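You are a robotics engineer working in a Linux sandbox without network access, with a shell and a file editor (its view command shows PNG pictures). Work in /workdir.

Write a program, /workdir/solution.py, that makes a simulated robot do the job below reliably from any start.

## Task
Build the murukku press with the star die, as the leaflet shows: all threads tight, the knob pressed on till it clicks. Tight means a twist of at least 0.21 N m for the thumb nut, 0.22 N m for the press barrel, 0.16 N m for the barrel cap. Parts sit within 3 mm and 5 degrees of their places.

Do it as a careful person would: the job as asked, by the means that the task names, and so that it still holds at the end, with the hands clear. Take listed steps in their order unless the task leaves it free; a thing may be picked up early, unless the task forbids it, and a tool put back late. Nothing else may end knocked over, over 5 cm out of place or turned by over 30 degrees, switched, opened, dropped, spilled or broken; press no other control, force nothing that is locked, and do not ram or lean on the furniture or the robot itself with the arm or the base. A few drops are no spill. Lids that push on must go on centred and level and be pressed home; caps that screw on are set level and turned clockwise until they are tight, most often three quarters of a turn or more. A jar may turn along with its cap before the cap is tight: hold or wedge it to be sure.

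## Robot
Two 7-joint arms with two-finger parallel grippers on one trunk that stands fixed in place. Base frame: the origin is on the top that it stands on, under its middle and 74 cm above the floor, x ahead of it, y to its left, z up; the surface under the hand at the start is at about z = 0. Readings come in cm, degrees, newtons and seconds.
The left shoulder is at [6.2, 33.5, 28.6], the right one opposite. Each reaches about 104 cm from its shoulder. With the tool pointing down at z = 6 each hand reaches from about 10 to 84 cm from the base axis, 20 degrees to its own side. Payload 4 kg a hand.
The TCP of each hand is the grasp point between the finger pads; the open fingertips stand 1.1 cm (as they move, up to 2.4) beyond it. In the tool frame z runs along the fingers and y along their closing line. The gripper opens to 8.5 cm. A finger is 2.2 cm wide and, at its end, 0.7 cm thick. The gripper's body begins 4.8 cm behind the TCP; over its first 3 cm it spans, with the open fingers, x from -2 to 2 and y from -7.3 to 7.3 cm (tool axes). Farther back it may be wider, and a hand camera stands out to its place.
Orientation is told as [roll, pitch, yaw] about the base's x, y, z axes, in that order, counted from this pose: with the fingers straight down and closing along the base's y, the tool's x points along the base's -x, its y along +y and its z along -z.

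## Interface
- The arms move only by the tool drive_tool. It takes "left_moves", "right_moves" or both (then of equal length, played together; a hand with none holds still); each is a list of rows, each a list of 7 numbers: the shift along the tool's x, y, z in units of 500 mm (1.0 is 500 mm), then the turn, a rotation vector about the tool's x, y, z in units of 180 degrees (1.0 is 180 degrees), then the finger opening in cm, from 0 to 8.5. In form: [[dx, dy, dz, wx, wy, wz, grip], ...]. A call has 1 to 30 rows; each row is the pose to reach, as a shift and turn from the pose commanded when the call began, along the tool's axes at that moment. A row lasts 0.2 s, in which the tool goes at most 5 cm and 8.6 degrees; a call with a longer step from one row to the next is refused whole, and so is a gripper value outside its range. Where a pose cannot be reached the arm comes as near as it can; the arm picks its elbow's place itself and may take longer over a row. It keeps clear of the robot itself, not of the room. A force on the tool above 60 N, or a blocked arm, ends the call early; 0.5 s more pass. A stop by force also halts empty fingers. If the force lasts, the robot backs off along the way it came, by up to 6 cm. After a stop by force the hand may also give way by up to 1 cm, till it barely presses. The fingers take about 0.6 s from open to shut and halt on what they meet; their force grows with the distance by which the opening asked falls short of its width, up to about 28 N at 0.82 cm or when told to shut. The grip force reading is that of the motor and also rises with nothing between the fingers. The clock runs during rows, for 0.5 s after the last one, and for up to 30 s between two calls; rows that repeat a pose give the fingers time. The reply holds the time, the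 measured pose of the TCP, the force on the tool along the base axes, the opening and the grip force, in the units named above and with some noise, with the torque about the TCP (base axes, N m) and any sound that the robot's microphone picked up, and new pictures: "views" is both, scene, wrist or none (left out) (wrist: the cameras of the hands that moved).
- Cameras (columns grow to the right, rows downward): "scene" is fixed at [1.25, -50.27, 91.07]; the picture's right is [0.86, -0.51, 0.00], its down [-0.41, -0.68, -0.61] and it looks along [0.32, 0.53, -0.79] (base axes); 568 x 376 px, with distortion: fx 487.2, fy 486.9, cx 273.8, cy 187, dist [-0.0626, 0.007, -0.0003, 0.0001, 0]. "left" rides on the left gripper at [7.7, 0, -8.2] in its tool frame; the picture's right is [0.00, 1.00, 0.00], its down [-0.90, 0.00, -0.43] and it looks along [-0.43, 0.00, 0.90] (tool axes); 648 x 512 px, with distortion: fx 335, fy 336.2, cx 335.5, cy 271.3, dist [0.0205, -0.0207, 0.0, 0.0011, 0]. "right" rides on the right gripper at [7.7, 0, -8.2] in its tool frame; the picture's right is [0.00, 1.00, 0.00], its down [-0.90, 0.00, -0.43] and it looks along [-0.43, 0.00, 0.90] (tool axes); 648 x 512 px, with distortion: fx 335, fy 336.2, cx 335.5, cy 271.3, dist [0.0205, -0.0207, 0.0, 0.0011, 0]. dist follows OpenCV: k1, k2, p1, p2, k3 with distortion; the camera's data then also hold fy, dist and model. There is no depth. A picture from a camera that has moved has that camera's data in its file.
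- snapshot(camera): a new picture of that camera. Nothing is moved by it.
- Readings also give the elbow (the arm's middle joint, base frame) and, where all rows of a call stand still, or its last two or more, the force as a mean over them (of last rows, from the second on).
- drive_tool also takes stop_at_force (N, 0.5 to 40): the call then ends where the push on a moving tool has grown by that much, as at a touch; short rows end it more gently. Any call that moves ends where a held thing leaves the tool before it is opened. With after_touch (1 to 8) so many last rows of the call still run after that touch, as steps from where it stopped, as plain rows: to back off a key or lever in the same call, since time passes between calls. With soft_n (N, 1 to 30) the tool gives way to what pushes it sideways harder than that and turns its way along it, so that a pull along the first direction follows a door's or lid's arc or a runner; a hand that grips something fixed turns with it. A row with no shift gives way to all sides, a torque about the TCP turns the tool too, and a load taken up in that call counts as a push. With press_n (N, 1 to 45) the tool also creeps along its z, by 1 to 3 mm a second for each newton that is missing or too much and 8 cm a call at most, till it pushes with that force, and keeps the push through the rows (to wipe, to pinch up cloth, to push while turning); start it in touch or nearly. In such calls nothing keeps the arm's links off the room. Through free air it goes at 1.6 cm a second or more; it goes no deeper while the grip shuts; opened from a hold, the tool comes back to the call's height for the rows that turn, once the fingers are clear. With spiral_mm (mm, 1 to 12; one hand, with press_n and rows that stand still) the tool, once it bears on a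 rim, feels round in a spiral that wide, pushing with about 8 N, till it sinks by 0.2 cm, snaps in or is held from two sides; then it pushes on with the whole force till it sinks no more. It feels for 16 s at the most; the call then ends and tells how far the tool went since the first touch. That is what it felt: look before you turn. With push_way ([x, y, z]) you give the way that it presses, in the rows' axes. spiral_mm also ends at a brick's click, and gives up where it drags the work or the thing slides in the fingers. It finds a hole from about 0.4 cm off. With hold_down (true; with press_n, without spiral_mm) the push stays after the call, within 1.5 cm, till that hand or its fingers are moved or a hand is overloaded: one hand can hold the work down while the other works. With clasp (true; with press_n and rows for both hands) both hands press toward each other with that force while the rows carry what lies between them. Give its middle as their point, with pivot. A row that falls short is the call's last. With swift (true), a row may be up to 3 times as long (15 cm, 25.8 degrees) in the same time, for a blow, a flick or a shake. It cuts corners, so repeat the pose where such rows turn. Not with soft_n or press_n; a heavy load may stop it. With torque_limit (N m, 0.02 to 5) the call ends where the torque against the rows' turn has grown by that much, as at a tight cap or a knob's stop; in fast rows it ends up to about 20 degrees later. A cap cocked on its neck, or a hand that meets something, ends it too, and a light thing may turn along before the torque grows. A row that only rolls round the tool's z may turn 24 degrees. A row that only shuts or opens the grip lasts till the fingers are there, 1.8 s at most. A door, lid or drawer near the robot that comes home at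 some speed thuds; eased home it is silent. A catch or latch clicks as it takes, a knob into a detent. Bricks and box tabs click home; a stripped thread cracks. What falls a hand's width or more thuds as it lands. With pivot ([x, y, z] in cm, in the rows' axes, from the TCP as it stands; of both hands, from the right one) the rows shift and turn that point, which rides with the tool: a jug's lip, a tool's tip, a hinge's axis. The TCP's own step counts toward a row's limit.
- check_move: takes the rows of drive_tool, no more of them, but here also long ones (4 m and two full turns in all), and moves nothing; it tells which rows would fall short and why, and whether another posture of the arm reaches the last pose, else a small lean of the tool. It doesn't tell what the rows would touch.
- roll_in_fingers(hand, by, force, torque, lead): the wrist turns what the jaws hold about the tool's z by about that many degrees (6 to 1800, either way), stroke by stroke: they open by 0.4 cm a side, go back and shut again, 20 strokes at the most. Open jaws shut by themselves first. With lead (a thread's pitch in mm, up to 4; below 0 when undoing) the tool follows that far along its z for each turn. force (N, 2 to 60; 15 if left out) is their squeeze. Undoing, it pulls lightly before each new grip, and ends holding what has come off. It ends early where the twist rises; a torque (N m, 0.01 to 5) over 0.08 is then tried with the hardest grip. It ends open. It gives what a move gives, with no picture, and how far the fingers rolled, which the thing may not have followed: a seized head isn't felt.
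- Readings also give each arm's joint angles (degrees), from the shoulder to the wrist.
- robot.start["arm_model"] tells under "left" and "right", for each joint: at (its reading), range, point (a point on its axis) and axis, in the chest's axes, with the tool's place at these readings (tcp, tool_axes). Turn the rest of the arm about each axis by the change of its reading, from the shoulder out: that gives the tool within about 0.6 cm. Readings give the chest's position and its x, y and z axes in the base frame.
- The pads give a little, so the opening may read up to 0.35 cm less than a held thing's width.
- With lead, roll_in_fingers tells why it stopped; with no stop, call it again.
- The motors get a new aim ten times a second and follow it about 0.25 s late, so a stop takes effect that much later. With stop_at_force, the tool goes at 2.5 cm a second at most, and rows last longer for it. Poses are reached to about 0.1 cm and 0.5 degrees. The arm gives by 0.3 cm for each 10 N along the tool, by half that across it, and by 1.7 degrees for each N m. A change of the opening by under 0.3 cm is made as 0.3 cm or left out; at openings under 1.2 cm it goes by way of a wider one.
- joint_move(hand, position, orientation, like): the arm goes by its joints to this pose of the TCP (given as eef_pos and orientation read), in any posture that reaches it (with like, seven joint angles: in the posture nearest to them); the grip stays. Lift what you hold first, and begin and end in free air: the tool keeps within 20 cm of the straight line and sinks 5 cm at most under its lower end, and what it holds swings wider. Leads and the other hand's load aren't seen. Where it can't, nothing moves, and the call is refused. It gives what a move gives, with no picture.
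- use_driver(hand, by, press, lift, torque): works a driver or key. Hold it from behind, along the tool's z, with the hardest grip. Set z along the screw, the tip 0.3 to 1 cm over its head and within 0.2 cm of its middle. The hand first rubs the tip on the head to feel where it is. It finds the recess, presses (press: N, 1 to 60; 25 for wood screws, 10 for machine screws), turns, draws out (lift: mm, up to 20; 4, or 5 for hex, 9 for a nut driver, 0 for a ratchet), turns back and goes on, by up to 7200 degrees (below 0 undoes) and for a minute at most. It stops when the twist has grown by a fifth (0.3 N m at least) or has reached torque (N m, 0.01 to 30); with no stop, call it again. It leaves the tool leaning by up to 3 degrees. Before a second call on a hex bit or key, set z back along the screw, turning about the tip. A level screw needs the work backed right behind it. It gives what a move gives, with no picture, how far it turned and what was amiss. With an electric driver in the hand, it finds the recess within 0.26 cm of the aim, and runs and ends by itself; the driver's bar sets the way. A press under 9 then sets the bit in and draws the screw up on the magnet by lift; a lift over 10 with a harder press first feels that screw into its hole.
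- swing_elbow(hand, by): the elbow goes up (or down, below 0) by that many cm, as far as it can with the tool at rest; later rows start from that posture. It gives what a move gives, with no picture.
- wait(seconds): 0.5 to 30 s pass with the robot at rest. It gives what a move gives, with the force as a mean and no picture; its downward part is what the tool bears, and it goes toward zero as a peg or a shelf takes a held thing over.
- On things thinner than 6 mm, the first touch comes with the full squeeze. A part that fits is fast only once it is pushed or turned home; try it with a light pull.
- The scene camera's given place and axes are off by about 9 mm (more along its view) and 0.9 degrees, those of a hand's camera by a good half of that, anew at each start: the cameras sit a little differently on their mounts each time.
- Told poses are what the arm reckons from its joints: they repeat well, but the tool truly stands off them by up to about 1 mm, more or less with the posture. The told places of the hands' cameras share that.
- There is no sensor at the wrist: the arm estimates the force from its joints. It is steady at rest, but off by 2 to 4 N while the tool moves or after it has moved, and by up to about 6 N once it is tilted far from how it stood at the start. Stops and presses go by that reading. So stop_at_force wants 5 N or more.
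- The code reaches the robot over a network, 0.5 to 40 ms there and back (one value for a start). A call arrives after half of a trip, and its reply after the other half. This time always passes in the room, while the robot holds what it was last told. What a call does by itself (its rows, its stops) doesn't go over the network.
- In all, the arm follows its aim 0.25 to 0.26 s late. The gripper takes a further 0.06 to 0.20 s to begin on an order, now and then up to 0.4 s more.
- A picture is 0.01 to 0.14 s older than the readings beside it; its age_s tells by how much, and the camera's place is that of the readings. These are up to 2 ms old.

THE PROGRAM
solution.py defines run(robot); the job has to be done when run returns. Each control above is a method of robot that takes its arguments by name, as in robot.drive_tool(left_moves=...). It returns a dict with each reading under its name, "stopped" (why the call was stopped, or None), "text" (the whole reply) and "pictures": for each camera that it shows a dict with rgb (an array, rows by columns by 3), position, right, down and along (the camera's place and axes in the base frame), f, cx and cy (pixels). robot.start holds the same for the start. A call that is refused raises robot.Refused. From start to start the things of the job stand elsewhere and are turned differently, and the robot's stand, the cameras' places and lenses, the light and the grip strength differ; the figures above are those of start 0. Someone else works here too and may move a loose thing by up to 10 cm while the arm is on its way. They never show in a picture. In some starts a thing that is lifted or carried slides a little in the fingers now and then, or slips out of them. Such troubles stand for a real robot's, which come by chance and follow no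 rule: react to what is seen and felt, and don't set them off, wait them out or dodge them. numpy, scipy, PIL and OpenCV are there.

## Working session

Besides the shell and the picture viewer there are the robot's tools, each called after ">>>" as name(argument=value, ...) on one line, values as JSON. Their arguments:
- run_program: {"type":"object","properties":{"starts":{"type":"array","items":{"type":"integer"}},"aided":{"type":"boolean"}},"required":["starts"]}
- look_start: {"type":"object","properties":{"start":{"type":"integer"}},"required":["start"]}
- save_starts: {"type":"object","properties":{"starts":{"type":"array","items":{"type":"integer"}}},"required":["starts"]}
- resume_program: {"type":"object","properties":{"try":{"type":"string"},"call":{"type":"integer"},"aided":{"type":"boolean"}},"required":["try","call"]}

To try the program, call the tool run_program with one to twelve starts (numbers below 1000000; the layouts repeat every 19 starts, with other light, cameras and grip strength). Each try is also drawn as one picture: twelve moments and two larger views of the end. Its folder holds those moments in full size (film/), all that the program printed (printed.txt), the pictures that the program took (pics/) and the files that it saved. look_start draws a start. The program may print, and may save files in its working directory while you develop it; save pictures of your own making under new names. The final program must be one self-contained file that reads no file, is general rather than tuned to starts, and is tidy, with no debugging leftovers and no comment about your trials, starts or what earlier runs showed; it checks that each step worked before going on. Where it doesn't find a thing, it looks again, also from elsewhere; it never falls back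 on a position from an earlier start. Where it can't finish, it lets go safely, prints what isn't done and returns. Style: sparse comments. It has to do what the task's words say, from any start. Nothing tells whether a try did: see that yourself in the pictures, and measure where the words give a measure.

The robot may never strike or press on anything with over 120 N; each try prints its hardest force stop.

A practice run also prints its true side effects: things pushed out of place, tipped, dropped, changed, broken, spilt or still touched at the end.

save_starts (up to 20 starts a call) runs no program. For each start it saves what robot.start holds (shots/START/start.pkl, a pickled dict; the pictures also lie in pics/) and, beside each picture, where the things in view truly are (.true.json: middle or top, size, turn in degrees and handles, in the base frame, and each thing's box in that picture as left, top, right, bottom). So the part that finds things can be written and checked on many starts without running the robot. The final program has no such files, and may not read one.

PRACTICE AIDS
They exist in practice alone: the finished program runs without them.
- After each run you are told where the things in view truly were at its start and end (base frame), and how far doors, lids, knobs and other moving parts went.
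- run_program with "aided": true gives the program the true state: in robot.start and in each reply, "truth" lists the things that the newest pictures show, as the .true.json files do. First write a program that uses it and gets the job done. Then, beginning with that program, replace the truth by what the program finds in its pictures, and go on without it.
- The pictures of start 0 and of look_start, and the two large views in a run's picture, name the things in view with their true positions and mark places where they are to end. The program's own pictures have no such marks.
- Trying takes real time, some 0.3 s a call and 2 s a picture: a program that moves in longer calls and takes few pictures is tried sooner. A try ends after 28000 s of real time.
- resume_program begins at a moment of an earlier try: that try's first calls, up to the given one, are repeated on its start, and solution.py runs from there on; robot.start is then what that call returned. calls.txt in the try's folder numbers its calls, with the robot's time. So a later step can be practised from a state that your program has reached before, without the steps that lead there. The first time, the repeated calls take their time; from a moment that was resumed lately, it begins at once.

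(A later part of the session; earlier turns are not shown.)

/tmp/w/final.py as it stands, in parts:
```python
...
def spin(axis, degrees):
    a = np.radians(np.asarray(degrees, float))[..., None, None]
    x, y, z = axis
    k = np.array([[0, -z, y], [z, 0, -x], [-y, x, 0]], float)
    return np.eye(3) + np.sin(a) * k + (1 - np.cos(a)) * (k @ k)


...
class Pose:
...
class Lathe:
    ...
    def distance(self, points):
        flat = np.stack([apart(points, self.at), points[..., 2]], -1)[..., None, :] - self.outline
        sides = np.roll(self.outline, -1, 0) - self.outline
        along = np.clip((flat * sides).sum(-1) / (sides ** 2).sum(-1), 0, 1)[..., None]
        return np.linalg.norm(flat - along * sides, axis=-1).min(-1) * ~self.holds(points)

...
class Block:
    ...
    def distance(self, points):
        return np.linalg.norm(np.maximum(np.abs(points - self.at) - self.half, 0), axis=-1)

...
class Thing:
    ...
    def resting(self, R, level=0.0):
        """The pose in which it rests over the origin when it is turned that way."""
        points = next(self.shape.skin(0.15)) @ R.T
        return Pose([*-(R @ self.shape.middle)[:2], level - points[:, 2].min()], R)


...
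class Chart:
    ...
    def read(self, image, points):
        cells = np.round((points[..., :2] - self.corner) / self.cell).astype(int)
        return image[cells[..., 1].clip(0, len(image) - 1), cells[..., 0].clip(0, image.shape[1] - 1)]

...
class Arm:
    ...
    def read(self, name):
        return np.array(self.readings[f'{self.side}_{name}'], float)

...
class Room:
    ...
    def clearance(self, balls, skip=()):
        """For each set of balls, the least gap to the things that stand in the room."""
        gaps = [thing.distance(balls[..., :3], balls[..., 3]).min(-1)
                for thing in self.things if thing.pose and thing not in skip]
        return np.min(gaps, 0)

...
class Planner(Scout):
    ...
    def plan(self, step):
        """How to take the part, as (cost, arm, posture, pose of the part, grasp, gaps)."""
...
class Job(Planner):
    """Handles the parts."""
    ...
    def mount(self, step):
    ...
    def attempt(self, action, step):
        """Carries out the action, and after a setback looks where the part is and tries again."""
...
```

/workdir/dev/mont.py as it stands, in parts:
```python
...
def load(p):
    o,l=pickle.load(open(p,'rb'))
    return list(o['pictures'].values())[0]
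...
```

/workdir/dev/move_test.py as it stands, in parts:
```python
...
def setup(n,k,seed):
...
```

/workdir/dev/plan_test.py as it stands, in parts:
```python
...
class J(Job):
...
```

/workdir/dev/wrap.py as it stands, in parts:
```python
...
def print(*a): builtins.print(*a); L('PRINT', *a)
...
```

View /workdir/runs/028_start86/film.png

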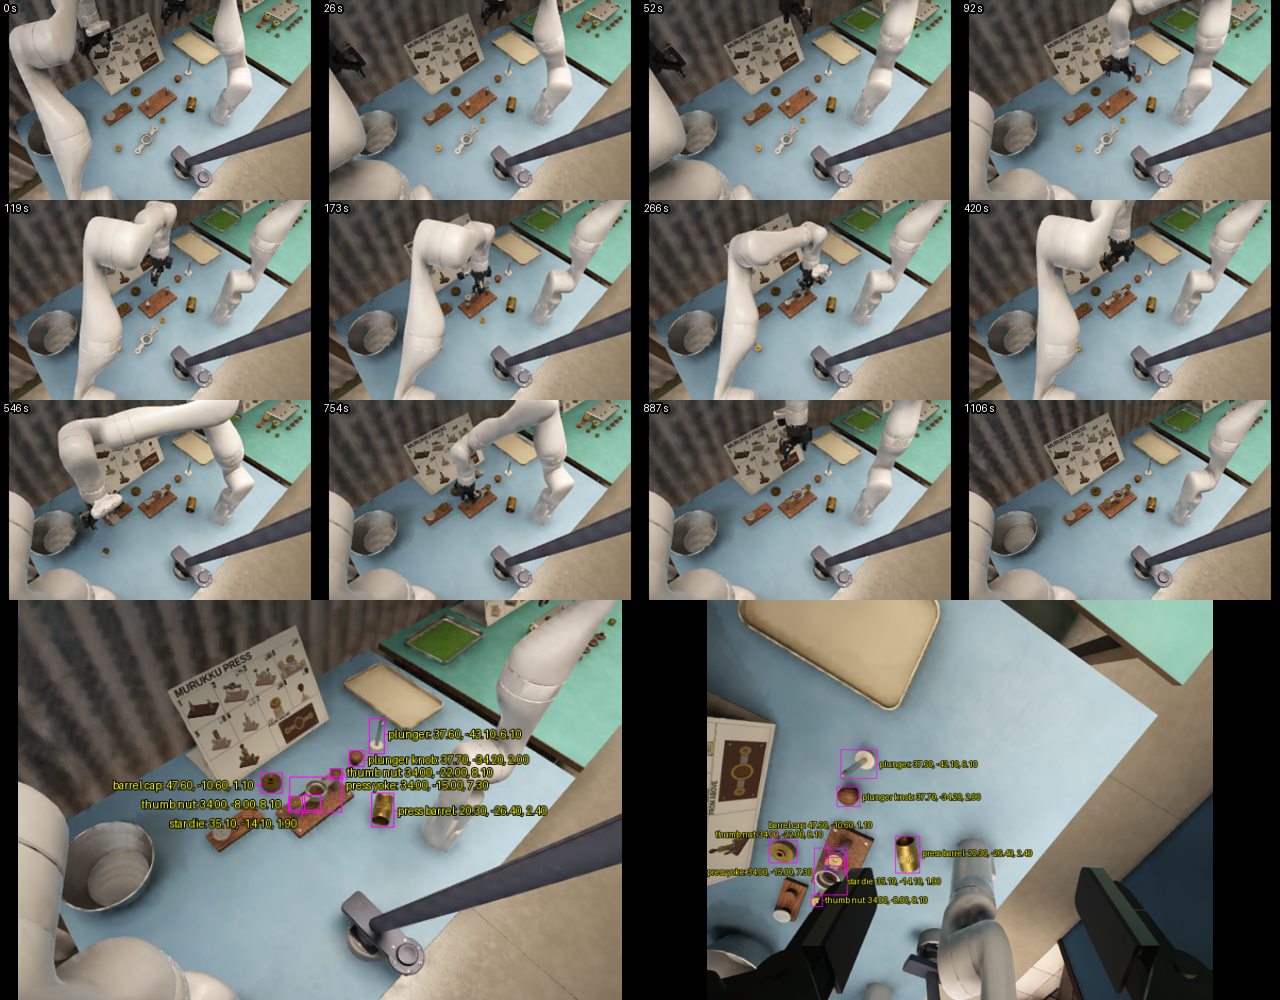

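```bash
cd /workdir; cat src/b_parts.py
```

```text
def tube(inner, outer, low, high, x=0.0, y=0.0):
    return Lathe([(inner, low), (outer, low), (outer, high), (inner, high)], x, y)


class Shape:
    """Bodies that belong together, with a cloud of points on their faces."""

    def __init__(self, *bodies, pitch=0.6):
        self.bodies = bodies
        self.cloud, self.normals = self.skin(pitch)
        self.middle = (self.cloud.min(0) + self.cloud.max(0)) / 2
        self.reach = np.linalg.norm(self.cloud - self.middle, axis=1).max() + pitch
        self.round = len(bodies) == 1 and isinstance(bodies[0], Lathe)

    def skin(self, pitch):
        return map(np.vstack, zip(*(face for body in self.bodies for face in body.skin(pitch))))

    def edges(self, eye):
        return map(np.vstack, zip(*(edge for body in self.bodies for edge in body.edges(eye))))

    def holds(self, points):
        return np.any([body.holds(points) for body in self.bodies], 0)


class Thing:
    two_way = False

    def __init__(self, shape, pose=None, colour='warm', name=''):
        self.shape, self.pose, self.colour, self.name = shape, pose, colour, name

    def at(self, pose):
        return Thing(self.shape, pose, self.colour, self.name)

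    @property
    def middle(self):
        return self.pose(self.shape.middle)

    def distance(self, points, radii=0.0):
        """From balls to the thing; only a lower bound where that is over 4 cm."""
        gaps = np.linalg.norm(points - self.middle, axis=-1) - self.shape.reach
        near = gaps - radii < 4
        if near.any():
            local = self.pose.local(points[near])
            gaps[near] = np.min([body.distance(local) for body in self.shape.bodies], 0)
        return gaps - radii

    def resting(self, R, level=0.0):
        """The pose in which it rests over the origin when it is turned that way."""
        points = next(self.shape.skin(0.15)) @ R.T
        return Pose([*-(R @ self.shape.middle)[:2], level - points[:, 2].min()], R)


class Part(Thing):
    """A piece of the press. It is pinched on its axis, the fingertips going depth past that point.

    It can rest at each of the tilts, on the table or at the levels given; the first is how it is laid out.
    """

    def __init__(self, name, shape, colour, width, pinch, depth, tilts, levels=(), two_way=False):
        super().__init__(shape, None, colour, name)
        self.width, self.pinch, self.depth, self.two_way = width, pinch, depth, two_way
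        self.rests = [self.resting(spin(Y, tilt), level)
                      for tilt, level in itertools.zip_longest(tilts, levels, fillvalue=0)]
        self.azimuths = [a for a in range(0, 360, 15) if shape.round or abs(wrap(a, 180)) <= 30]
        self.near = None

    def lose(self, near):
        self.pose, self.near = None, near

    def flipped(self, pose):
        return pose @ Pose(2 * self.shape.middle, spin(X, 180))

    def nearest(self, pose, reference):
        """Of the poses that look the same as this one, the one that is turned most like the reference."""
        if self.two_way and pose.axis @ reference.axis < 0:
            pose = self.flipped(pose)
        R = pose.R.T @ reference.R
        degrees = bearing(np.array([R[0, 0] + R[1, 1], R[1, 0] - R[0, 1]]))
        return pose @ Pose(R=spin(Z, degrees if self.shape.round else 180 * np.round(degrees / 180)))

    def grasp(self, azimuth=0.0, lean=0.0, share=1.0):
        """A pose of the tool in the part's frame; from the side, a long part is taken near its middle."""
        R = spin(Z, azimuth) @ spin(Y, lean) @ DOWN
        pinch = min(self.pinch, 4.3) if abs(lean) > 45 else self.pinch
        return Pose(Z * pinch + R[:, 2] * (self.depth * share - fingertips(self.width)), R)


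class Step:
    """Where a part goes. Heights are those of its underside: where it first meets its base, where it
    comes to a stop when lowered, and where it ends."""

    def __init__(self, part, base, entry, stop, home, x=0.0, lead=0.0, torque=0.0, clicks=False):
        self.part, self.base, self.entry, self.stop, self.home = part, base, entry, stop, home
        self.x, self.lead, self.torque, self.clicks = x, lead, torque, clicks
        self.thread = lead and (stop - home) * 3600 / lead
        self.fastens, self.fastened, self.wrong_end = bool(lead or clicks), False, False

    def seat(self, height, base=None):
        base = base or self.base.pose
        return Pose(base(X * self.x) * [1, 1, 0] + Z * height, spin(Z, bearing(base.R[:, 0])))

    def meets(self, pose, height, leeway=0.8, lean=25):
        """Whether the part, in that pose, is on its seat and no higher than that."""
        seat, middle = self.seat(height), self.part.shape.middle
        pose = self.part.nearest(pose, seat)
        return (apart(pose(middle), seat.p) < leeway and pose.tilt < lean
                and self.home - 1.2 < pose(middle)[2] - middle[2] < height + 0.25)

    def done(self, pose):
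        return self.meets(pose, self.home, 0.35, 5) and self.fastened == self.fastens and not self.wrong_end


# ---------------------------------------------------------------- the press and the room

STUDS, POST_TOP, STUD_TOP = 7.0, 6.2, 8.8

STAND = Shape(Block(20, 10, 0, 1.4),
              *(tube(0, 0.4, 1, 1.75, x, y) for x in (-8.8, 8.8) for y in (-3.8, 3.8)),
              *(Lathe([(0, 1), (1, 1), (1, 6.12), (0.39, 6.12), (0.39, 8.72), (0.31, STUD_TOP), (0, STUD_TOP)], x)
                for x in (-STUDS, STUDS)), pitch=1.0)
YOKE = Shape(Lathe([(1.78, 0), (2.9, 0), (2.9, 2.1), (2.56, 2.1), (2.44, 1.98), (2.44, 0.88), (1.78, 0.88)]),
             *(Block(3.6, 1.84, 0, 1, x) for x in (-4.4, 4.4)),
             *(tube(0.44, 1.4, 0, 1.1, x) for x in (-STUDS, STUDS)))
NUT = Shape(Lathe([(0.415, 0), (0.9, 0), (0.9, 0.5), (1.5, 0.5), (1.5, 1.6), (0.415, 1.6)]), pitch=0.4)
DIE = Shape(Lathe([(0, 0), (2.25, 0), (2.36, 0.12), (2.36, 0.4), (2.25, 0.52), (0, 0.52)]))
BARREL = Shape(Lathe([(2.04, 0.12), (2.16, 0), (2.4, 0), (2.4, 2.75), (2.46, 2.75), (2.46, 4.75), (2.4, 4.75),
                      (2.4, 7.5), (2.16, 7.5), (2.04, 7.38)]))
PLUNGER = Shape(Lathe([(0, 0), (1.99, 0), (1.99, 1.55), (0.6, 1.55), (0.6, 10.8), (0.39, 10.8),
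                       (0.39, 12.08), (0.27, 12.2), (0, 12.2)]))
CAP = Shape(Lathe([(2.42, 0), (2.86, 0), (2.86, 1.55), (1.1, 1.55), (1.1, 2.15), (0.65, 2.15), (0.65, 1.1),
                   (2.42, 1.1)]))
KNOB = Shape(Lathe([(0.4, 0), (1.3, 0), (1.3, 2.04), (2.08, 2.04), (2.1, 3.15), (1.45, 3.92), (0, 4), (0, 1.5),
                    (0.4, 1.5)]))
DIE_REST = Shape(Block(15, 6, 0, 1.1), tube(0, 1.5, 1, 2.55, -4), tube(0, 2.38, 2.6, 3.1, 4))
LEAFLET, LEAFLET_SLOPE, LEAFLET_DEPTH = Shape(Block(30.3, 42, -0.15, 0, 15.15), pitch=2.0), 61.0, 19.3
WALL = Shape(Block(40, 400, 0, 200, 20), pitch=20.0)
COLUMN = Shape(tube(0, 5.3, 0, 33), pitch=2.0)
MAST = [Thing(Shape(tube(0, 5.3, 0, 9)), Pose([1, 0, 0])),
        Thing(Shape(Block(19, 6.4, 7, 12.5, -1)), Pose()),
        Thing(Shape(Block(4, 4, 0, 85), pitch=2.0), Pose([0.5, 0, 10], spin(Y, -13)))]


def leaflet_steps(stand):
    yoke = Part('yoke', YOKE, 'pale', 5.8, 1.3, 0.9, (0, 180))
    nuts = [Part('thumb nut', NUT, 'brass', 3.0, 1.1, 0.7, (0, 90, 180)) for _ in range(2)]
    die = Part('star die', DIE, 'brass', 4.72, 0.26, 0.28, (0, 90, 0, 90), (2.6, 1.1), two_way=True)
    barrel = Part('barrel', BARREL, 'brass', 4.84, 3.75, 0.7, (90, 0), two_way=True)
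    plunger = Part('plunger', PLUNGER, 'pale', 1.2, 9.2, 0.9, (0, 98.6))
    cap = Part('cap', CAP, 'brass', 5.72, 0.8, 0.55, (0, 90, 180))
    knob = Part('knob', KNOB, 'wood', 4.16, 2.6, 0.8, (0, 70, 180))
    return [Step(yoke, stand, STUD_TOP, POST_TOP, POST_TOP),
            *(Step(nut, stand, STUD_TOP, 8.05, 7.3, x, 1.25, 0.32) for nut, x in zip(nuts, (-STUDS, STUDS))),
            Step(die, yoke, 8.3, 8.4, 7.1),
            Step(barrel, yoke, 8.3, 8.2, 7.6, lead=2.0, torque=0.33),
            Step(plunger, barrel, 15.1, 7.6, 7.6),
            Step(cap, barrel, 19.8, 14.8, 14.0, lead=2.0, torque=0.25),
            Step(knob, cap, 19.8, 18.7, 18.4, clicks=True)]
```

```bash
cd /workdir; cat dev/move_test.py; cat dev/room.py; sed -n 1,60p dev/plan_test.py; cat dev/slips.py; sed -n 60,200p src/a_base.py
```

```text
"""planner alone on parts that were moved (seed<100) or have fallen (seed>=100)"""
src=open('/workdir/dev/plan_test.py').read().split("def one(a)")[0]; exec(src)
import copy
_jobs={}
def setup(n,k,seed):
    if n not in _jobs:
        r=M2(G,n); j=J(r); j.n=n; j.seed=n; j.notes=[]; j.wrong=False; j.survey(); _jobs[n]=j,[p.pose for p in j.parts],dict(r.q),dict(r.cmd),dict(j.readings)
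    j,poses,q,cmd,rd=_jobs[n]; r=j.robot; r.q,r.cmd,r.gap=dict(q),dict(cmd),dict(left=8.5,right=8.5); j.readings.update(rd); j.notes=[]; j.setbacks=0
    for a in j.arms: a.load=None; a.parked=False; a.aim=a.pose; a.grip=8.5
    for p,P in zip(j.parts,poses): p.pose=P
    j.press=[j.stand]
    for st in j.steps: st.fastened=False
    for st in j.steps[:k]: st.part.pose=st.seat(st.home); j.press.append(st.part)
    st=j.steps[k]; p=st.part; rng=np.random.default_rng([n,k,seed]); home=p.middle; first=p.pose; r.width=p.width
    for _ in range(999):
        if seed<100:
            pose=first+spin(Z,rng.uniform(0,360))[:,0]*rng.uniform(5,10)
            if p is j.die: pose=pose+Z*-pose.p[2]
        else:
            f=0 if rng.random()<.65 else rng.random()
            at=(home+(j.stand.pose.p-home)*f+rng.normal(0,4.5,3))*[1,1,0]
            i=rng.integers(p is j.die,len(p.rests))
            if p is j.yoke and rng.random()<.7: i=0
            pose=Pose(at,spin(Z,rng.uniform(0,360)))@p.rests[i]
        c=pose(p.shape.cloud); foot=Pose(j.leaflet.pose.p,spin(Z,bearing(j.leaflet.pose.R[:,0]))).local(c)
        if j.room.clearance(np.c_[c,c[:,0]*0][None],[p])[0]>(.5 if seed<100 else 0) and all(apart(c,a.column.pose.p).min()>5.5 for a in j.arms) and not ((foot[:,0]>0)&(abs(foot[:,1])<21)).any(): p.pose=pose; break
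    d={t.name or {3:'stand',4:'rest',5:'leaf'}.get(i,i):round(float(t.distance(c).min()),1) for i,t in enumerate(j.room.things) if t.pose and t is not p}
    j.at=p.middle.round(1),round(p.pose.tilt),round(bearing(pose.R[:,0])),{a:b for a,b in d.items() if b<4}
    return j,st
def case(a):
    j,st=setup(*a); t=time.time()
    try:
        if FULL: j.attempt(lambda st: Job.mount(j,st),st)
        else: j.plan(st)
        ok=True
    except (Trouble,SystemError) as e: print(a,st.part.name,'FAILED',e,*j.at,*j.notes,f'{time.time()-t:.0f}s',flush=True); ok=False
    return a[1],ok
FULL=len(sys.argv)>2
if FULL: J.free_hands=Job.free_hands
if __name__=='__main__':
    with Pool(2) as P: R=P.map(case,eval(sys.argv[1]),8)
    print([(k,sum(not o for kk,o in R if kk==k),sum(kk==k for kk,o in R)) for k in range(8)])
exec(open('/workdir/dev/vis1.py').read())
def room_of(run,s,n):
    """job with the room as surveyed, in the state of look n"""
    L=[l.split() for l in open(f'/workdir/runs/{run:03d}_start{s}/log.txt').read().split('\nsurvey')[0].split('\n') if l.startswith('look')]
    j,vs,ds=loadv(run,s,[int(l[1]) for l in L])
    for t in (j.stand,j.leaflet,j.rest,*j.parts): t.pose=None
    first=[v for v,l in zip(vs,L) if l[2]=='sweep']
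    for v in vs: v.mask(MAST)
    j.find_stand(first); j.find_leaflet(first)
    for a in j.arms: a.parking=j.choose_parking(a)
    j.take_stock(vs)
    d=pickle.load(open(f'/workdir/runs/{run:03d}_start{s}/v{n:03d}.pkl','rb')); j.readings.update(d['rd'])
    for t,p in zip((j.stand,j.leaflet,j.rest,*j.parts),d['things']): t.pose=p and Pose(*p)
    j.press=[j.stand]+[j.parts[k] for k in d['press']]
    for a in j.arms: a.aim=a.pose
    return j
import sys,glob,json,time; sys.path.insert(0,'/workdir/dev'); from mock import Mock
exec(''.join(open(f).read() for f in sorted(glob.glob('/workdir/src/[a-f]_*.py'))))
from multiprocessing import Pool
G=globals(); np.set_printoptions(precision=1,suppress=True,linewidth=200)
ST={1:(29,20),2:(39,20),8:(29,-10),9:(29,20),10:(34,-15),15:(35,-4),16:(24,10),17:(24,5),18:(35,-4),7:(39,-10)}
NAMES={'press yoke':'yoke','thumb nut':'thumb nut','star die':'star die','press barrel':'barrel','plunger':'plunger','barrel cap':'cap','plunger knob':'knob'}
def truth(n):
    d={}
    for f in glob.glob(f'/workdir/shots/{n}/pics/*.true.json'):
        for t in json.load(open(f))['things']: d[t['name'],round(t['centre'][0]),round(t['centre'][1])]=t
    return list(d.values())
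class M2(Mock):
    cut=0
    def drive_tool(s,**k):
        key='left_moves' if k.get('left_moves') else 'right_moves'; cut=k.get('stop_at_force')==7 and s.cut
        if cut: k[key]=(np.array(k[key])*([1-cut/(50*np.linalg.norm(k[key][-1][:3]))]*3+[1]*4)).tolist()
        o=Mock.drive_tool(s,**k); o['stopped']='force' if cut else None; h='left' if k.get('left_moves') else 'right'
        if s.gap[h]==0: s.gap[h]=s.width; o=s.reply()
        if k.get('press_n'): o['heard']='snap'
        return o
    def roll_in_fingers(s,hand,**k): s.t+=20; s.gap[hand]=s.width if k['by']<0 else 7; return s.reply('torque asked',**{'fingers rolled':900})
class V: tool=None
class J(Job):
    def look(s,arm): v=V(); v.arm=arm; v.tool=arm.pose; s.robot.t+=.5; return v
    def screen(s,v): pass
    def find_stand(s,v): s.stand.pose=Pose([*ST.get(s.n,(39,-10)),0],spin(Z,0 if s.n in(15,18) else 90)); return True
    def find_leaflet(s,v):
        t=[t for t in truth(s.n) if 'leaf' in t['name']][0]; R=spin(Z,t['yaw']+90); foot=Pose(np.array(t['centre'])*[1,1,0]-R[:,0]*9.6,R)
        s.leaflet.pose=foot@Pose(Z*.2,spin(Y,-61)); back=foot@Pose(X*LEAFLET_DEPTH,spin(Y,-100)); s.back=b=spin(Z,-90 if s.n in(15,18) else 0)
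        s.room.things+=[Thing(LEAFLET,back+back.R[:,0]*-3.4),Thing(WALL,Pose(s.stand.pose.p+b[:,0]*41,b))]; return True
    def find_parts(s,v):
        rng=np.random.default_rng(s.seed)
        for t in truth(s.n):
            P=Pose(np.array(t['centre'])*[1,1,0]+rng.normal(0,[.15,.15,0]),spin(Z,t['yaw']))
            if t['name'] in NAMES:
                p=[p for p in s.parts if p.name==NAMES[t['name']] and not p.pose][0]
                p.pose=(P if p.name in('yoke','barrel') else Pose(P.p))@p.rests[0]
            if t['name']=='die rest': s.rest.pose=P
        if s.rest.pose.local(s.die.pose.p)[0]>0: s.rest.pose=s.rest.pose@Pose(R=spin(Z,180))
        s.rng=rng
    def mount(s,step):
        p=step.part
        if s.seed>=100 and not s.setbacks:  # fallen anywhere between its place and the stand
            for _ in range(99):
                at=(p.middle+(s.stand.pose.p-p.middle)*s.rng.random()+s.rng.normal(0,5,3))*[1,1,0]
                pose=Pose(at,spin(Z,s.rng.uniform(0,360)))@p.rests[s.rng.integers(p is s.die,len(p.rests))]
                if s.room.clearance(np.c_[pose(p.shape.cloud),p.shape.cloud[:,0]*0][None],[p])[0]>0 and all(apart(at,a.column.pose.p)>9 for a in s.arms): p.pose=pose; break
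        s.at=p.middle,p.pose.tilt; s.robot.width=p.width
        Job.mount(s,step)
    def map_table(s,v):
        L=Pose(s.stand.pose.p,s.back).local(s.chart.points); x,y=L[...,0],L[...,1]
        bad=(x<-40)|(x>41)|(abs(y)>65)|(np.hypot(x-16,y-50)<12)|((abs(x-16)<15)&(abs(y+50)<10))
        s.room.things.append(Clutter(s.chart,bad)); s.elbow_room=s.chart.gaps(bad); s.inland=s.chart.gaps((x<-37)|(x>38)|(abs(y)>62))
    def still_there(s,*a): return True
    def check_hold(s,*a): return 1
    def why(s,arm,a,b):
        q=np.linspace(a,b,30); balls=arm.balls(q); o={}
        for k,t in enumerate(s.room.things):
            if t.pose:
                d=t.distance(balls[...,:3],balls[...,3]).min(-1)
import re,glob,sys
for f in sorted(sum([glob.glob(f'/workdir/runs/{r}_start*/log.txt') for r in sys.argv[1:]],[])):
    L=open(f).read().split('\n')
    for i,l in enumerate(L):
        if l.startswith('PRINT') and ('slipped' in l or 'left the tool' in l):
            mv=[x for x in L[:i] if x.startswith('  t')]
            last=mv[-1]; m=re.search(r"t([\d.]+) r\d+ (\w) (\w+).*?(\[[^\]]*\]) (\[[^\]]*\]) F",last)
            nx=next((x for x in L[i:] if x.startswith('look')),''); sk=next((x for x in L[i:] if x.startswith('seek')),'')
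            print(f[14:-8],l[6:22],m.group(3),m.group(4),m.group(5),'->',nx[nx.find('['):],'|',sk)

def align(a, b):
    """The smallest rotation that takes direction a to direction b."""
    return turn(unit(np.cross(a, b)) * angle(a, b))


def bearing(v):
    return np.degrees(np.arctan2(v[..., 1], v[..., 0]))


def wrap(degrees, period=360):
    return (degrees + period / 2) % period - period / 2


def apart(a, b):
    """Distance as seen from above."""
    return np.linalg.norm(np.asarray(a)[..., :2] - np.asarray(b)[..., :2], axis=-1)


class Pose:
    def __init__(self, p=(0, 0, 0), R=np.eye(3)):
        self.p, self.R = np.array(p, float), np.array(R, float)

    def __matmul__(self, other):
        return Pose(self(other.p), self.R @ other.R)

    def __call__(self, points):
        return np.asarray(points, float) @ self.R.T + self.p

    def __add__(self, shift):
        return Pose(self.p + shift, self.R)

    def local(self, points):
        return (points - self.p) @ self.R

    def inverse(self):
        return Pose(-self.p @ self.R, self.R.T)

    @property
    def axis(self):
        return self.R[:, 2]

    @property
    def tilt(self):
        return angle(self.axis, Z)


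# ---------------------------------------------------------------- shapes

class Lathe:
    """A body of revolution about an upright axis; the (r, z) outline runs anticlockwise."""
    CELL = 0.02

    def __init__(self, outline, x=0.0, y=0.0):
        self.outline, self.at = np.array(outline, float), np.array([x, y, 0.0])
        self.low = self.outline[:, 1].min() - 0.1
        cells = np.round((self.outline - [0, self.low]) / self.CELL).astype(np.int32)
        self.table = np.zeros(cells.max(0)[::-1] + 5, np.uint8)
        cv2.fillPoly(self.table, [cells], 1)

    def holds(self, points):
        r = np.hypot(points[..., 0] - self.at[0], points[..., 1] - self.at[1])
        rows, columns = self.table.shape
        i = np.clip((points[..., 2] - self.low) / self.CELL + 0.5, 0, rows - 1).astype(int)
        return self.table[i, np.minimum(r / self.CELL + 0.5, columns - 1).astype(int)] > 0

    def distance(self, points):
        flat = np.stack([apart(points, self.at), points[..., 2]], -1)[..., None, :] - self.outline
        sides = np.roll(self.outline, -1, 0) - self.outline
        along = np.clip((flat * sides).sum(-1) / (sides ** 2).sum(-1), 0, 1)[..., None]
        return np.linalg.norm(flat - along * sides, axis=-1).min(-1) * ~self.holds(points)

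    def faces(self):
        ends = np.roll(self.outline, -1, 0)
        return self.outline, ends, unit((ends - self.outline)[:, ::-1] * [1, -1])

    def edges(self, eye):
        """Points, tangents and outward directions of the rims and of the outline seen from eye."""
        starts, ends, normals = self.faces()
        eye = eye - self.at
        for a, b, n, before, last in zip(starts, ends, normals, np.roll(normals, 1, 0), np.roll(starts, 1, 0)):
            bend, width = before[0] * n[1] - before[1] * n[0], np.linalg.norm([b - a, a - last], axis=1).min()
            if a[0] > 0 and bend > 0 and width > 0.1:
                out = spin(Z, np.linspace(0, 360, int(12 + 14 * a[0]), endpoint=False))[:, :, 0]
                if bend < 0.85 and width > 0.5:
                    # A rounded rim shows only where it is part of the outline.
                    sight = np.c_[out @ eye, np.full(len(out), eye[2])] - a
                    out = out[(sight @ n) * (sight @ before) < 0]
                m = unit(n + before)
                yield self.at + out * a[0] + Z * a[1], np.cross(Z, out), out * m[0] + Z * m[1]
            count = int(np.linalg.norm(b - a) / 0.33)
            if count and min(a[0], b[0]) > 0 and n[0] > 0.3:
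                c = (a[0] - n[1] / n[0] * (eye[2] - a[1])) / (np.hypot(*eye[:2]) + 1e-9)
                if abs(c) < 1:
                    along = a + (b - a) * ((np.arange(count) + 0.5) / count)[:, None]
                    for side in (-1, 1):
                        out = spin(Z, bearing(eye) + side * np.degrees(np.arccos(c)))[:, 0]
                        plane = np.array([out, Z])
                        yield (self.at + along @ plane, np.tile(unit(b - a) @ plane, (count, 1)),
                               np.tile(n @ plane, (count, 1)))

    def skin(self, pitch):
        for a, b, n in zip(*self.faces()):
            count = int(np.linalg.norm(b - a) / pitch + 0.7)
            for r, z in a + (b - a) * ((np.arange(count) + 0.5) / max(count, 1))[:, None]:
                out = spin(Z, np.linspace(0, 360, int(6.3 * r / pitch), endpoint=False))[:, :, 0]
                yield self.at + out * r + Z * z, out * n[0] + Z * n[1]


class Block:
    def __init__(self, length, width, low, high, x=0.0):
        self.at = np.array([x, 0, (low + high) / 2])
        self.half = np.array([length, width, high - low]) / 2

    def holds(self, points):
        return (np.abs(points - self.at) < self.half).all(-1)

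    def distance(self, points):
        return np.linalg.norm(np.maximum(np.abs(points - self.at) - self.half, 0), axis=-1)

    def edges(self, eye):
        for (along, across), side, level in itertools.product(((X, Y), (Y, X)), (-1, 1), (-1, 1)):
            count = int(self.half @ along * 4.1)
            corner = across * side + Z * level
            steps = np.linspace(-0.9, 0.9, count)[:, None]
            yield (self.at + (corner + along * steps) * self.half, np.tile(along, (count, 1)),
                   np.tile(unit(corner), (count, 1)))

    def skin(self, pitch):
        for k, side in itertools.product(range(3), (-1, 1)):
            counts = np.maximum(1, (2 * self.half / pitch).astype(int))
            axes = [[side] if i == k else (np.arange(n) + 0.5) / n * 2 - 1 for i, n in enumerate(counts)]
            grid = np.array(list(itertools.product(*axes)))
            yield self.at + grid * self.half, np.tile(np.eye(3)[k] * side, (len(grid), 1))
```

```bash
cd /workdir; python3 dev/slips.py 015 016 017 021 024 028 | cut -c1-260
```

```text
015_start38 thumb nut: it sl drive [50.44 -2.26  6.27] [ -0.1  -0.2 120.3] -> [([39.0, -17.0, 8.1], 0), ([50.4, -2.2, 0.8], 0)] | seek True [50.36 -2.12  0.93] 7 0.89
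015_start40 thumb nut: stopp joint [50.77 23.11  8.24] [  0.1   0.  103.3] -> [([47.6, 23.7, 0.8], 180), ([25.7, 52.6, 0.8], 0)] | seek True [47.63 23.62  0.8 ] 0 0.89
015_start40 thumb nut: stopp joint [47.36 23.63  6.27] [ 0.   0.2 15.4] -> [([47.6, 23.7, 0.8], 180), ([25.7, 52.6, 0.8], 0)] | seek True [47.52 23.68  0.8 ] 0 0.88
015_start40 plunger: it slip drive [25.61  4.17 14.28] [ -0.3   0.1 103.8] -> [([25.4, 4.6, 6.2], 5)] | seek True [25.69  4.12  6.1 ] 0 0.78
015_start45 plunger: stopped joint [ 35.32 -32.02  28.42] [ 0.   0.  92.3] -> [([35.5, -32.0, 6.1], 0)] | seek True [ 35.47 -32.02   6.1 ] 0 0.83
015_start48 cap: it slipped  drive [ 47.54 -10.71   5.67] [  0.1  -0.1 165.4] -> [([47.7, -10.3, 1.1], 0)] | seek True [ 47.61 -10.4    1.08] 0 0.83
015_start56 thumb nut: stopp joint [47.07 12.78  7.88] [  0.1   0.  104.9] -> [([28.0, -4.0, 8.1], 0), ([51.7, 13.1, 0.8], 180)] | seek True [51.69 13.21  0.8 ] 0 0.86
015_start56 barrel: stopped  joint [34.7  22.58 20.98] [ -43.9    0.8 -176.8] -> [([34.4, 59.5, -71.6], 90)] | seek False None None None
016_start38 barrel: stopped  joint [ 51.23 -12.57  10.95] [-0.6  0.5 92.1] -> [([53.0, -14.5, 2.4], 90)] | seek True [ 53.02 -14.45   2.45] 90 0.89
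016_start39 cap: stopped (ri joint [37.97  9.76 18.76] [   0.6    0.9 -105.3] -> [([39.3, 10.1, 1.1], 0)] | seek True [39.21 10.22  1.08] 0 0.77
016_start39 plunger: it slip drive [43.15 20.05 14.19] [-0.2  0.1 80.2] -> [([43.0, 19.9, 6.2], 0)] | seek True [43.1  19.99  6.1 ] 0 0.8
016_start40 cap: stopped (ri joint [50.65 12.07 12.5 ] [  0.3   0.4 -89.9] -> [([50.0, 12.0, 1.1], 0)] | seek True [49.95 11.97  1.08] 0 0.84
017_start41 star die: it sli drive [53.73  7.94  8.39] [ -0.3   0.1 152.3] -> [([49.7, 2.6, 0.9], 16)] | seek True [49.9   2.61  0.83] 14 0.9
017_start50 barrel: stopped  joint [48.48 -9.02 17.24] [ 14.9  -5.4 -65.5] -> [([47.5, -1.1, 2.7], 96)] | seek True [47.52 -1.14  2.61] 83 0.91
017_start50 knob: stopped (r joint [29.85 -6.5  10.12] [ -0.4   0.1 119.7] -> [([29.0, -21.5, 1.9], 67)] | seek True [ 29.09 -21.36   1.9 ] 70 0.9
021_start60 cap: stopped (ri joint [26.23 -5.75 12.64] [   0.     0.7 -120.3] -> [([24.7, -4.8, 1.1], 0)] | seek True [24.72 -4.74  1.08] 0 0.78
021_start60 barrel: stopped  joint [ 24.86 -24.    12.01] [ 0.1 47.1 -2.4] -> [([25.2, -6.2, 2.4], 90)] | seek True [25.25 -6.25  2.45] 90 0.86
021_start60 cap: stopped (le joint [ 35.69 -10.74  24.63] [ -0.2  -0.2 150.2] -> [([13.7, -9.7, 1.1], 180)] | seek True [13.71 -9.59  1.07] 180 0.65
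021_start64 plunger: it slip drive [ 35.32 -32.09  14.25] [  0.    0.3 138.4] -> [([40.0, -34.0, 6.2], 1)] | seek True [ 39.92 -34.02   6.1 ] 0 0.8
021_start64 cap: stopped (ri joint [41.98  4.53 18.25] [   0.3    0.8 -120.6] -> [([42.5, 7.9, 1.1], 0)] | seek True [42.42  7.89  1.08] 0 0.84
021_start65 plunger: it slip joint [28.94 -9.92 28.34] [ -0.4   0.1 119.6] -> [([33.4, 14.1, 1.3], 99)] | seek True [33.58 14.29  1.28] 99 0.56
021_start65 cap: stopped (le joint [ 36.9  -18.07   5.54] [  0.1   0.2 179.9] -> [([39.0, -19.3, 1.1], 0)] | seek True [ 38.93 -19.2    1.08] 0 0.84
021_start67 thumb nut: stopp joint [26.82 -5.34  6.26] [  -0.3   -0.4 -171.3] -> [([24.0, -9.2, 0.8], 0), ([27.8, -2.3, 0.8], 0)] | seek True [27.76 -2.3   0.92] 8 0.87
021_start67 thumb nut: it sl drive [23.91 -9.23  6.25] [  0.    0.1 134.1] -> [([23.6, -9.8, 0.8], 0), ([34.0, -22.0, 8.1], 0)] | seek True [23.58 -9.87  0.8 ] 0 0.87
024_start68 cap: stopped (le joint [ 28.11 -19.09   5.7 ] [  0.2  -0.2 139.2] -> [([28.0, -19.1, 1.1], 0)] | seek True [ 27.95 -19.09   1.07] 0 0.88
024_start68 cap: stopped (le joint [ 28.2  -18.88   5.7 ] [  0.   -0.1 129.8] -> [([28.1, -18.7, 1.1], 0)] | seek True [ 28.08 -18.68   1.07] 0 0.9
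024_start68 knob: stopped (r joint [ 42.63 -26.89   7.47] [  0.1  -0.2 -88.6] -> [([43.0, -28.1, 2.0], 0)] | seek True [ 43.   -28.18   1.99] 0 0.97
024_start69 yoke: it slipped drive [ 38.37 -10.54  13.44] [-0.7 -9.9 78.8] -> [([38.7, -10.2, 8.6], 10)] | seek True [ 38.62 -10.24   8.64] 10 0.83
024_start69 yoke: stopped (l joint [ 38.84 -10.19  13.18] [  0.4   4.2 -89.5] -> [([38.4, -10.2, 8.7], 11)] | seek True [ 38.25 -10.28   8.69] 10 0.84
024_start69 yoke: it slipped drive [ 38.13 -10.45  13.32] [ -2. -10.  80.] -> [([38.6, -10.2, 8.6], 10)] | seek True [ 38.52 -10.23   8.7 ] 10 0.84
024_start69 yoke: stopped (l joint [ 38.97 -10.2   13.31] [-0.2 -0.2 89.6] -> [([37.5, -10.2, 6.2], 10)] | seek True [ 37.38 -10.45   5.03] 169 0.77
024_start69 plunger: stopped joint [ 38.99 -10.    28.37] [ 0.   0.2 59.9] -> [([24.5, -16.9, 1.3], 99)] | seek True [ 24.29 -16.87   1.29] 99 0.75
024_start74 thumb nut: stopp joint [34.18 12.42 11.07] [   0.2    0.7 -104.8] -> [([34.2, 12.4, 0.8], 0), ([24.0, -2.0, 8.1], 0)] | seek True [34.06 12.44  0.8 ] 0 0.92
024_start75 thumb nut: stopp joint [44.47  5.67  9.71] [   0.3    0.  -164.8] -> [([19.6, 6.1, 0.8], 0), ([44.3, 5.7, 0.8], 0)] | seek True [44.34  5.71  0.8 ] 0 0.9
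024_start75 thumb nut: stopp joint [44.36  5.69 13.12] [  0.    0.  149.9] -> [([19.6, 6.1, 0.8], 0), ([46.3, 2.8, 0.8], 180)] | seek True [46.41  2.73  0.8 ] 0 0.91
024_start76 thumb nut: stopp joint [50.46 -2.28  6.25] [-0.2  0.  15.5] -> [] | seek True [49.    1.38  0.8 ] 0 0.89
024_start76 thumb nut: it sl drive [48.96  1.36  6.24] [  0.1   0.1 177.8] -> [([39.0, -3.0, 8.1], 0), ([48.9, 1.3, 0.8], 180)] | seek True [48.91  1.4   0.8 ] 0 0.92
024_start76 thumb nut: stopp joint [22.98  6.44  7.46] [ 58.6 -10.  117.5] -> [([39.0, -3.0, 8.1], 0), ([14.6, 3.6, 0.8], 180)] | seek True [14.64  3.68  0.8 ] 0 0.89
024_start76 star die: it sli drive [53.9   9.8   8.16] [  0.2   0.2 147.9] -> [([49.3, 3.5, 0.3], 0)] | seek True [49.3   3.58  0.26] 0 0.89
024_start76 cap: stopped (ri joint [ 27.33 -16.41   5.73] [ -0.1  -0.1 -63.7] -> [([27.6, -16.1, 1.1], 0)] | seek True [ 27.65 -16.02   1.08] 0 0.83
024_start77 thumb nut: stopp joint [18.99 19.69  6.34] [  0.1   0.  145. ] -> [([18.9, 19.7, 0.8], 0), ([29.0, 13.0, 8.1], 0)] | seek True [18.91 19.67  0.8 ] 0 0.91
024_start78 thumb nut: stopp joint [46.09 20.02 14.08] [ -0.1   0.1 150.2] -> [([46.2, 18.8, 0.8], 180), ([25.7, 52.6, 0.8], 0)] | seek True [46.19 18.79  0.8 ] 0 0.88
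024_start78 star die: it sli drive [53.51 40.02  8.21] [-0.3  0.  98.6] -> [([53.5, 39.9, 2.9], 0)] | seek True [53.5  39.99  2.86] 0 0.88
024_start78 star die: stoppe joint [50.73 26.5   8.27] [   0.1   -0.1 -111.6] -> [([51.8, 30.0, 0.3], 0)] | seek True [51.74 30.02  0.26] 0 0.96
024_start78 knob: stopped (r joint [28.31 22.3   7.59] [  0.    0.  126.9] -> [([30.6, 19.9, 2.1], 90)] | seek True [30.52 19.88  1.79] 79 0.72
024_start78 knob: stopped (l joint [40.33  5.68  7.19] [ 33.7 -10.5 162.8] -> [([45.4, 2.9, 2.0], 180)] | seek True [45.36  2.91  2.  ] 180 0.91
028_start86 star die: stoppe joint [ 37.83 -13.27  13.02] [ -0.3  -0.1 105.1] -> [([35.1, -14.1, 1.9], 0)] | seek True [ 35.02 -14.15   1.68] 2 0.88
028_start89 cap: stopped (ri joint [ 40.28 -23.61  16.71] [   0.5    0.3 -119.9] -> [([40.2, -23.6, 1.1], 0)] | seek True [ 40.18 -23.56   1.08] 0 0.83
028_start90 thumb nut: stopp joint [25.51 -3.62  6.33] [ -0.2  -0.3 147.5] -> [([25.6, -3.5, 0.8], 0), ([39.0, -3.0, 8.1], 0)] | seek True [25.72 -3.5   0.8 ] 0 0.9
028_start90 barrel: it slipp drive [53.66 -7.07  7.39] [  0.    0.  122.2] -> [([57.0, -4.9, 2.4], 90)] | seek True [57.05 -4.85  2.45] 90 0.89
```

```bash
cd /workdir; export OMP_NUM_THREADS=1 OPENBLAS_NUM_THREADS=1; cat > dev/base_test.py <<'E'
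"""planner on parts lying on / around the stand's foot. args: layout, [(k,rest)], [full]"""
import sys
ARGS=sys.argv[1:]; sys.argv=sys.argv[:1]
exec(open('/workdir/dev/move_test.py').read().split("def case(a)")[0])
def place(n,k,i,u,v,yaw=0):
    j,st=setup(n,k,100); p=st.part; tilt=p.rests[i].R
    on=abs(u)<10 and abs(v)<5
    pose=j.stand.pose@Pose([u,v,0],spin(Z,yaw))@p.resting(tilt,1.4*on); c=pose(p.shape.cloud)
    if j.room.clearance(np.c_[c,c[:,0]*0][None],[p,j.stand])[0]<=0 or j.stand.distance(c+Z*.05).min()<=0: return None,None
    p.pose=pose; return j,st
def case(a):
    j,st=place(*a)
    if not j: return ' '
    try:
        if len(ARGS)>2: j.attempt(lambda st: Job.mount(j,st),st); return '.' if not j.notes else 'n'
        j.plan(st); return '.'
    except (Trouble,SystemError) as e: return 'X'
if __name__=='__main__':
    if len(ARGS)>2: J.free_hands=Job.free_hands
    n=int(ARGS[0]); U=(0,2,4,6,8,9.5,11.6,12.5,13.2); V=(0,1.5,3,4.5,6.6,7.5,8.2)
    with Pool(2) as P:
        for k,i in eval(ARGS[1]):
            R=P.map(case,[(n,k,i,u,v,37*u+11*v) for v in V for u in U],4)
            print(k,i,' | '.join(''.join(R[a*len(U):(a+1)*len(U)]) for a in range(len(V))),flush=True)
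E
time timeout 570 python3 dev/base_test.py 10 "[(3,0),(3,1),(1,0),(1,1),(1,2),(6,0),(6,2),(7,0),(7,1),(7,2),(4,0),(4,1),(5,0),(5,1)]"
```

```text
multiprocessing.pool.RemoteTraceback: 
"""
Traceback (most recent call last):
  File "/workdir/dev/base_test.py", line 12, in case
    j,st=place(*a)
         ~~~~~^^^^
  File "/workdir/dev/base_test.py", line 6, in place
    j,st=setup(n,k,100); p=st.part; tilt=p.rests[i].R
         ~~~~~^^^^^^^^^
  File "<string>", line 7, in setup
  File "<string>", line 1041, in survey
  File "<string>", line 1033, in sweep
  File "<string>", line 24, in look
TypeError: 'tuple' object is not callable
"""

The above exception was the direct cause of the following exception:

Traceback (most recent call last):
  File "/workdir/dev/base_test.py", line 23, in <module>
    R=P.map(case,[(n,k,i,u,v,37*u+11*v) for v in V for u in U],4)
TypeError: 'tuple' object is not callable

real	0m1.764s
user	0m2.386s
sys	0m0.214s
```

```bash
cd /workdir; export OMP_NUM_THREADS=1 OPENBLAS_NUM_THREADS=1; sed -i 's/U=(0/UU=(0/; s/; V=(0/; VV=(0/; s/for v in V for u in U\]/for v in VV for u in UU]/; s/len(U)/len(UU)/g; s/len(V)/len(VV)/' dev/base_test.py; time timeout 570 python3 dev/base_test.py 10 "[(3,0),(3,1),(1,0),(1,1),(1,2),(6,0),(6,2),(7,0),(7,1),(7,2),(4,0),(4,1),(5,0),(5,1)]" 2>&1 | tail -20
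```

```text
3 0 XX     .. | XXX    .. | XXX    .. | XXXX   .. |       ... | ......... | .........
3 1 XXX  . .. | XXX  . .. | XXX. . .. | XX..X. .. | . .. .... | ......... | .........
1 0 XX.   ... | XXX  .... | XX..  ... | ....  ... | ......... | ......... | .........
1 1 XXX  .... | XXX  .... | XXX.  ... | XX.. .... | ......... | ......... | .........
1 2 XX.  .X.. | XXX  X... | XXXX  ... | ...X  ... | ...XX.... | ......... | .........
real	9m30.015s
user	0m0.532s
sys	0m0.081s
```

```bash
cd /workdir; cat dev/vis1.py; python3 - <<'E'
import pickle,cv2,numpy as np
ims=[]
for n in (41,42,43):
    d=pickle.load(open(f'runs/028_start86/v{n:03d}.pkl','rb')); p=d['pic']; im=cv2.imdecode(p['rgb'],1)
    t=[t for t in d['truth'] if 'star' in t['name']][0]; print(t)
    b=t['box']; cx,cy=int((b[0]+b[2])/2),int((b[1]+b[3])/2)
    c=cv2.getRectSubPix(im,(150,150),(cx,cy)); ims.append(cv2.resize(c,None,fx=3,fy=3,interpolation=cv2.INTER_CUBIC)[...,::-1])
cv2.imwrite('my/a.jpg',np.hstack(ims))
E
```

```text
import glob,pickle,time,sys,os
exec(''.join(open(f).read() for f in sorted(glob.glob(os.environ.get('SRC','/workdir/src')+'/[a-f]_*.py'))))
sys.path.insert(0,'/workdir/dev'); from mont import mont
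np.set_printoptions(precision=2,suppress=True,linewidth=200)
class R_: pass
_st={}
def start_of(s):
    if s%19 not in _st: _st[s%19]=pickle.load(open(f'/workdir/shots/{s%19}/start.pkl','rb'))
    return _st[s%19]
def loadv(run,s,ns):
    """-> job (state of last), views, dicts"""
    r=R_(); r.start=start_of(s); j=Job(r); vs=[]; ds=[]
    for n in ([ns] if isinstance(ns,int) else ns):
        d=pickle.load(open(f'/workdir/runs/{run:03d}_start{s}/v{n:03d}.pkl','rb')); ds.append(d)
        j.readings.update(d['rd']); arm=j.arms[HANDS.index(d['side'])]; arm.eye=d['eye']
        for t,p in zip((j.stand,j.leaflet,j.rest,*j.parts),d['things']): t.pose=p and Pose(*p)
        j.press=[j.stand]+[j.parts[k] for k in d.get('press',range(d['step']))]
        pic=dict(d['pic']); pic['rgb']=cv2.imdecode(pic['rgb'],1)
        if d['hold']: arm.load=j.parts[d['step']]; arm.hold=Pose(*d['hold']); arm.pinch=arm.gap
        vs.append(j.view(pic,arm))
    return j,vs,ds
def draw(v,things,scale=1,others=()):
    im=cv2.resize(v.picture['rgb'][...,::-1]*(0.6+0.4*(v.sight[...,None]>16)),None,fx=scale,fy=scale,interpolation=cv2.INTER_CUBIC).clip(0,255).astype(np.uint8)
    for t in things:
        f=t.pose and v.edges(t,others,2)
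        if f:
            for q in (v.project(f[0])+.5)*scale-.5: cv2.circle(im,tuple(np.round(q).astype(int).tolist()),int(scale>1.5),(0,0,255),-1)
    return im
def crop(v,things,at,half=110,scale=2,others=()):
    im=draw(v,things,scale,others); c=(v.project(at[None])[0]*scale).astype(int); h=half*scale
    im=cv2.copyMakeBorder(im,h,h,h,h,0); c=np.clip(c,0,[im.shape[1]-2*h,im.shape[0]-2*h]); return im[c[1]:c[1]+2*h,c[0]:c[0]+2*h]
NAMES={'press yoke':0,'thumb nut':1,'star die':3,'press barrel':4,'plunger':5,'barrel cap':6,'plunger knob':7}
def true_thing(j,t):
    """only for tilt 0/90/180"""
    p=j.parts[NAMES[t['name']]]; R=spin(Z,t['yaw'])@spin(Y,t['tilt']); return p.at(Pose(np.array(t['centre'])-R@p.shape.middle,R))
def count(run,s): return len(glob.glob(f'/workdir/runs/{run:03d}_start{s}/v*.pkl'))
{'name': 'star die', 'centre': [35.1, -14.1, 1.9], 'size': [4.8, 4.8, 0.5], 'yaw': -90.0, 'tilt': 0, 'foot_top_z': [1.6, 2.1]}Traceback (most recent call last):
  File "<stdin>", line 6, in <module>
KeyError: 'box'
```

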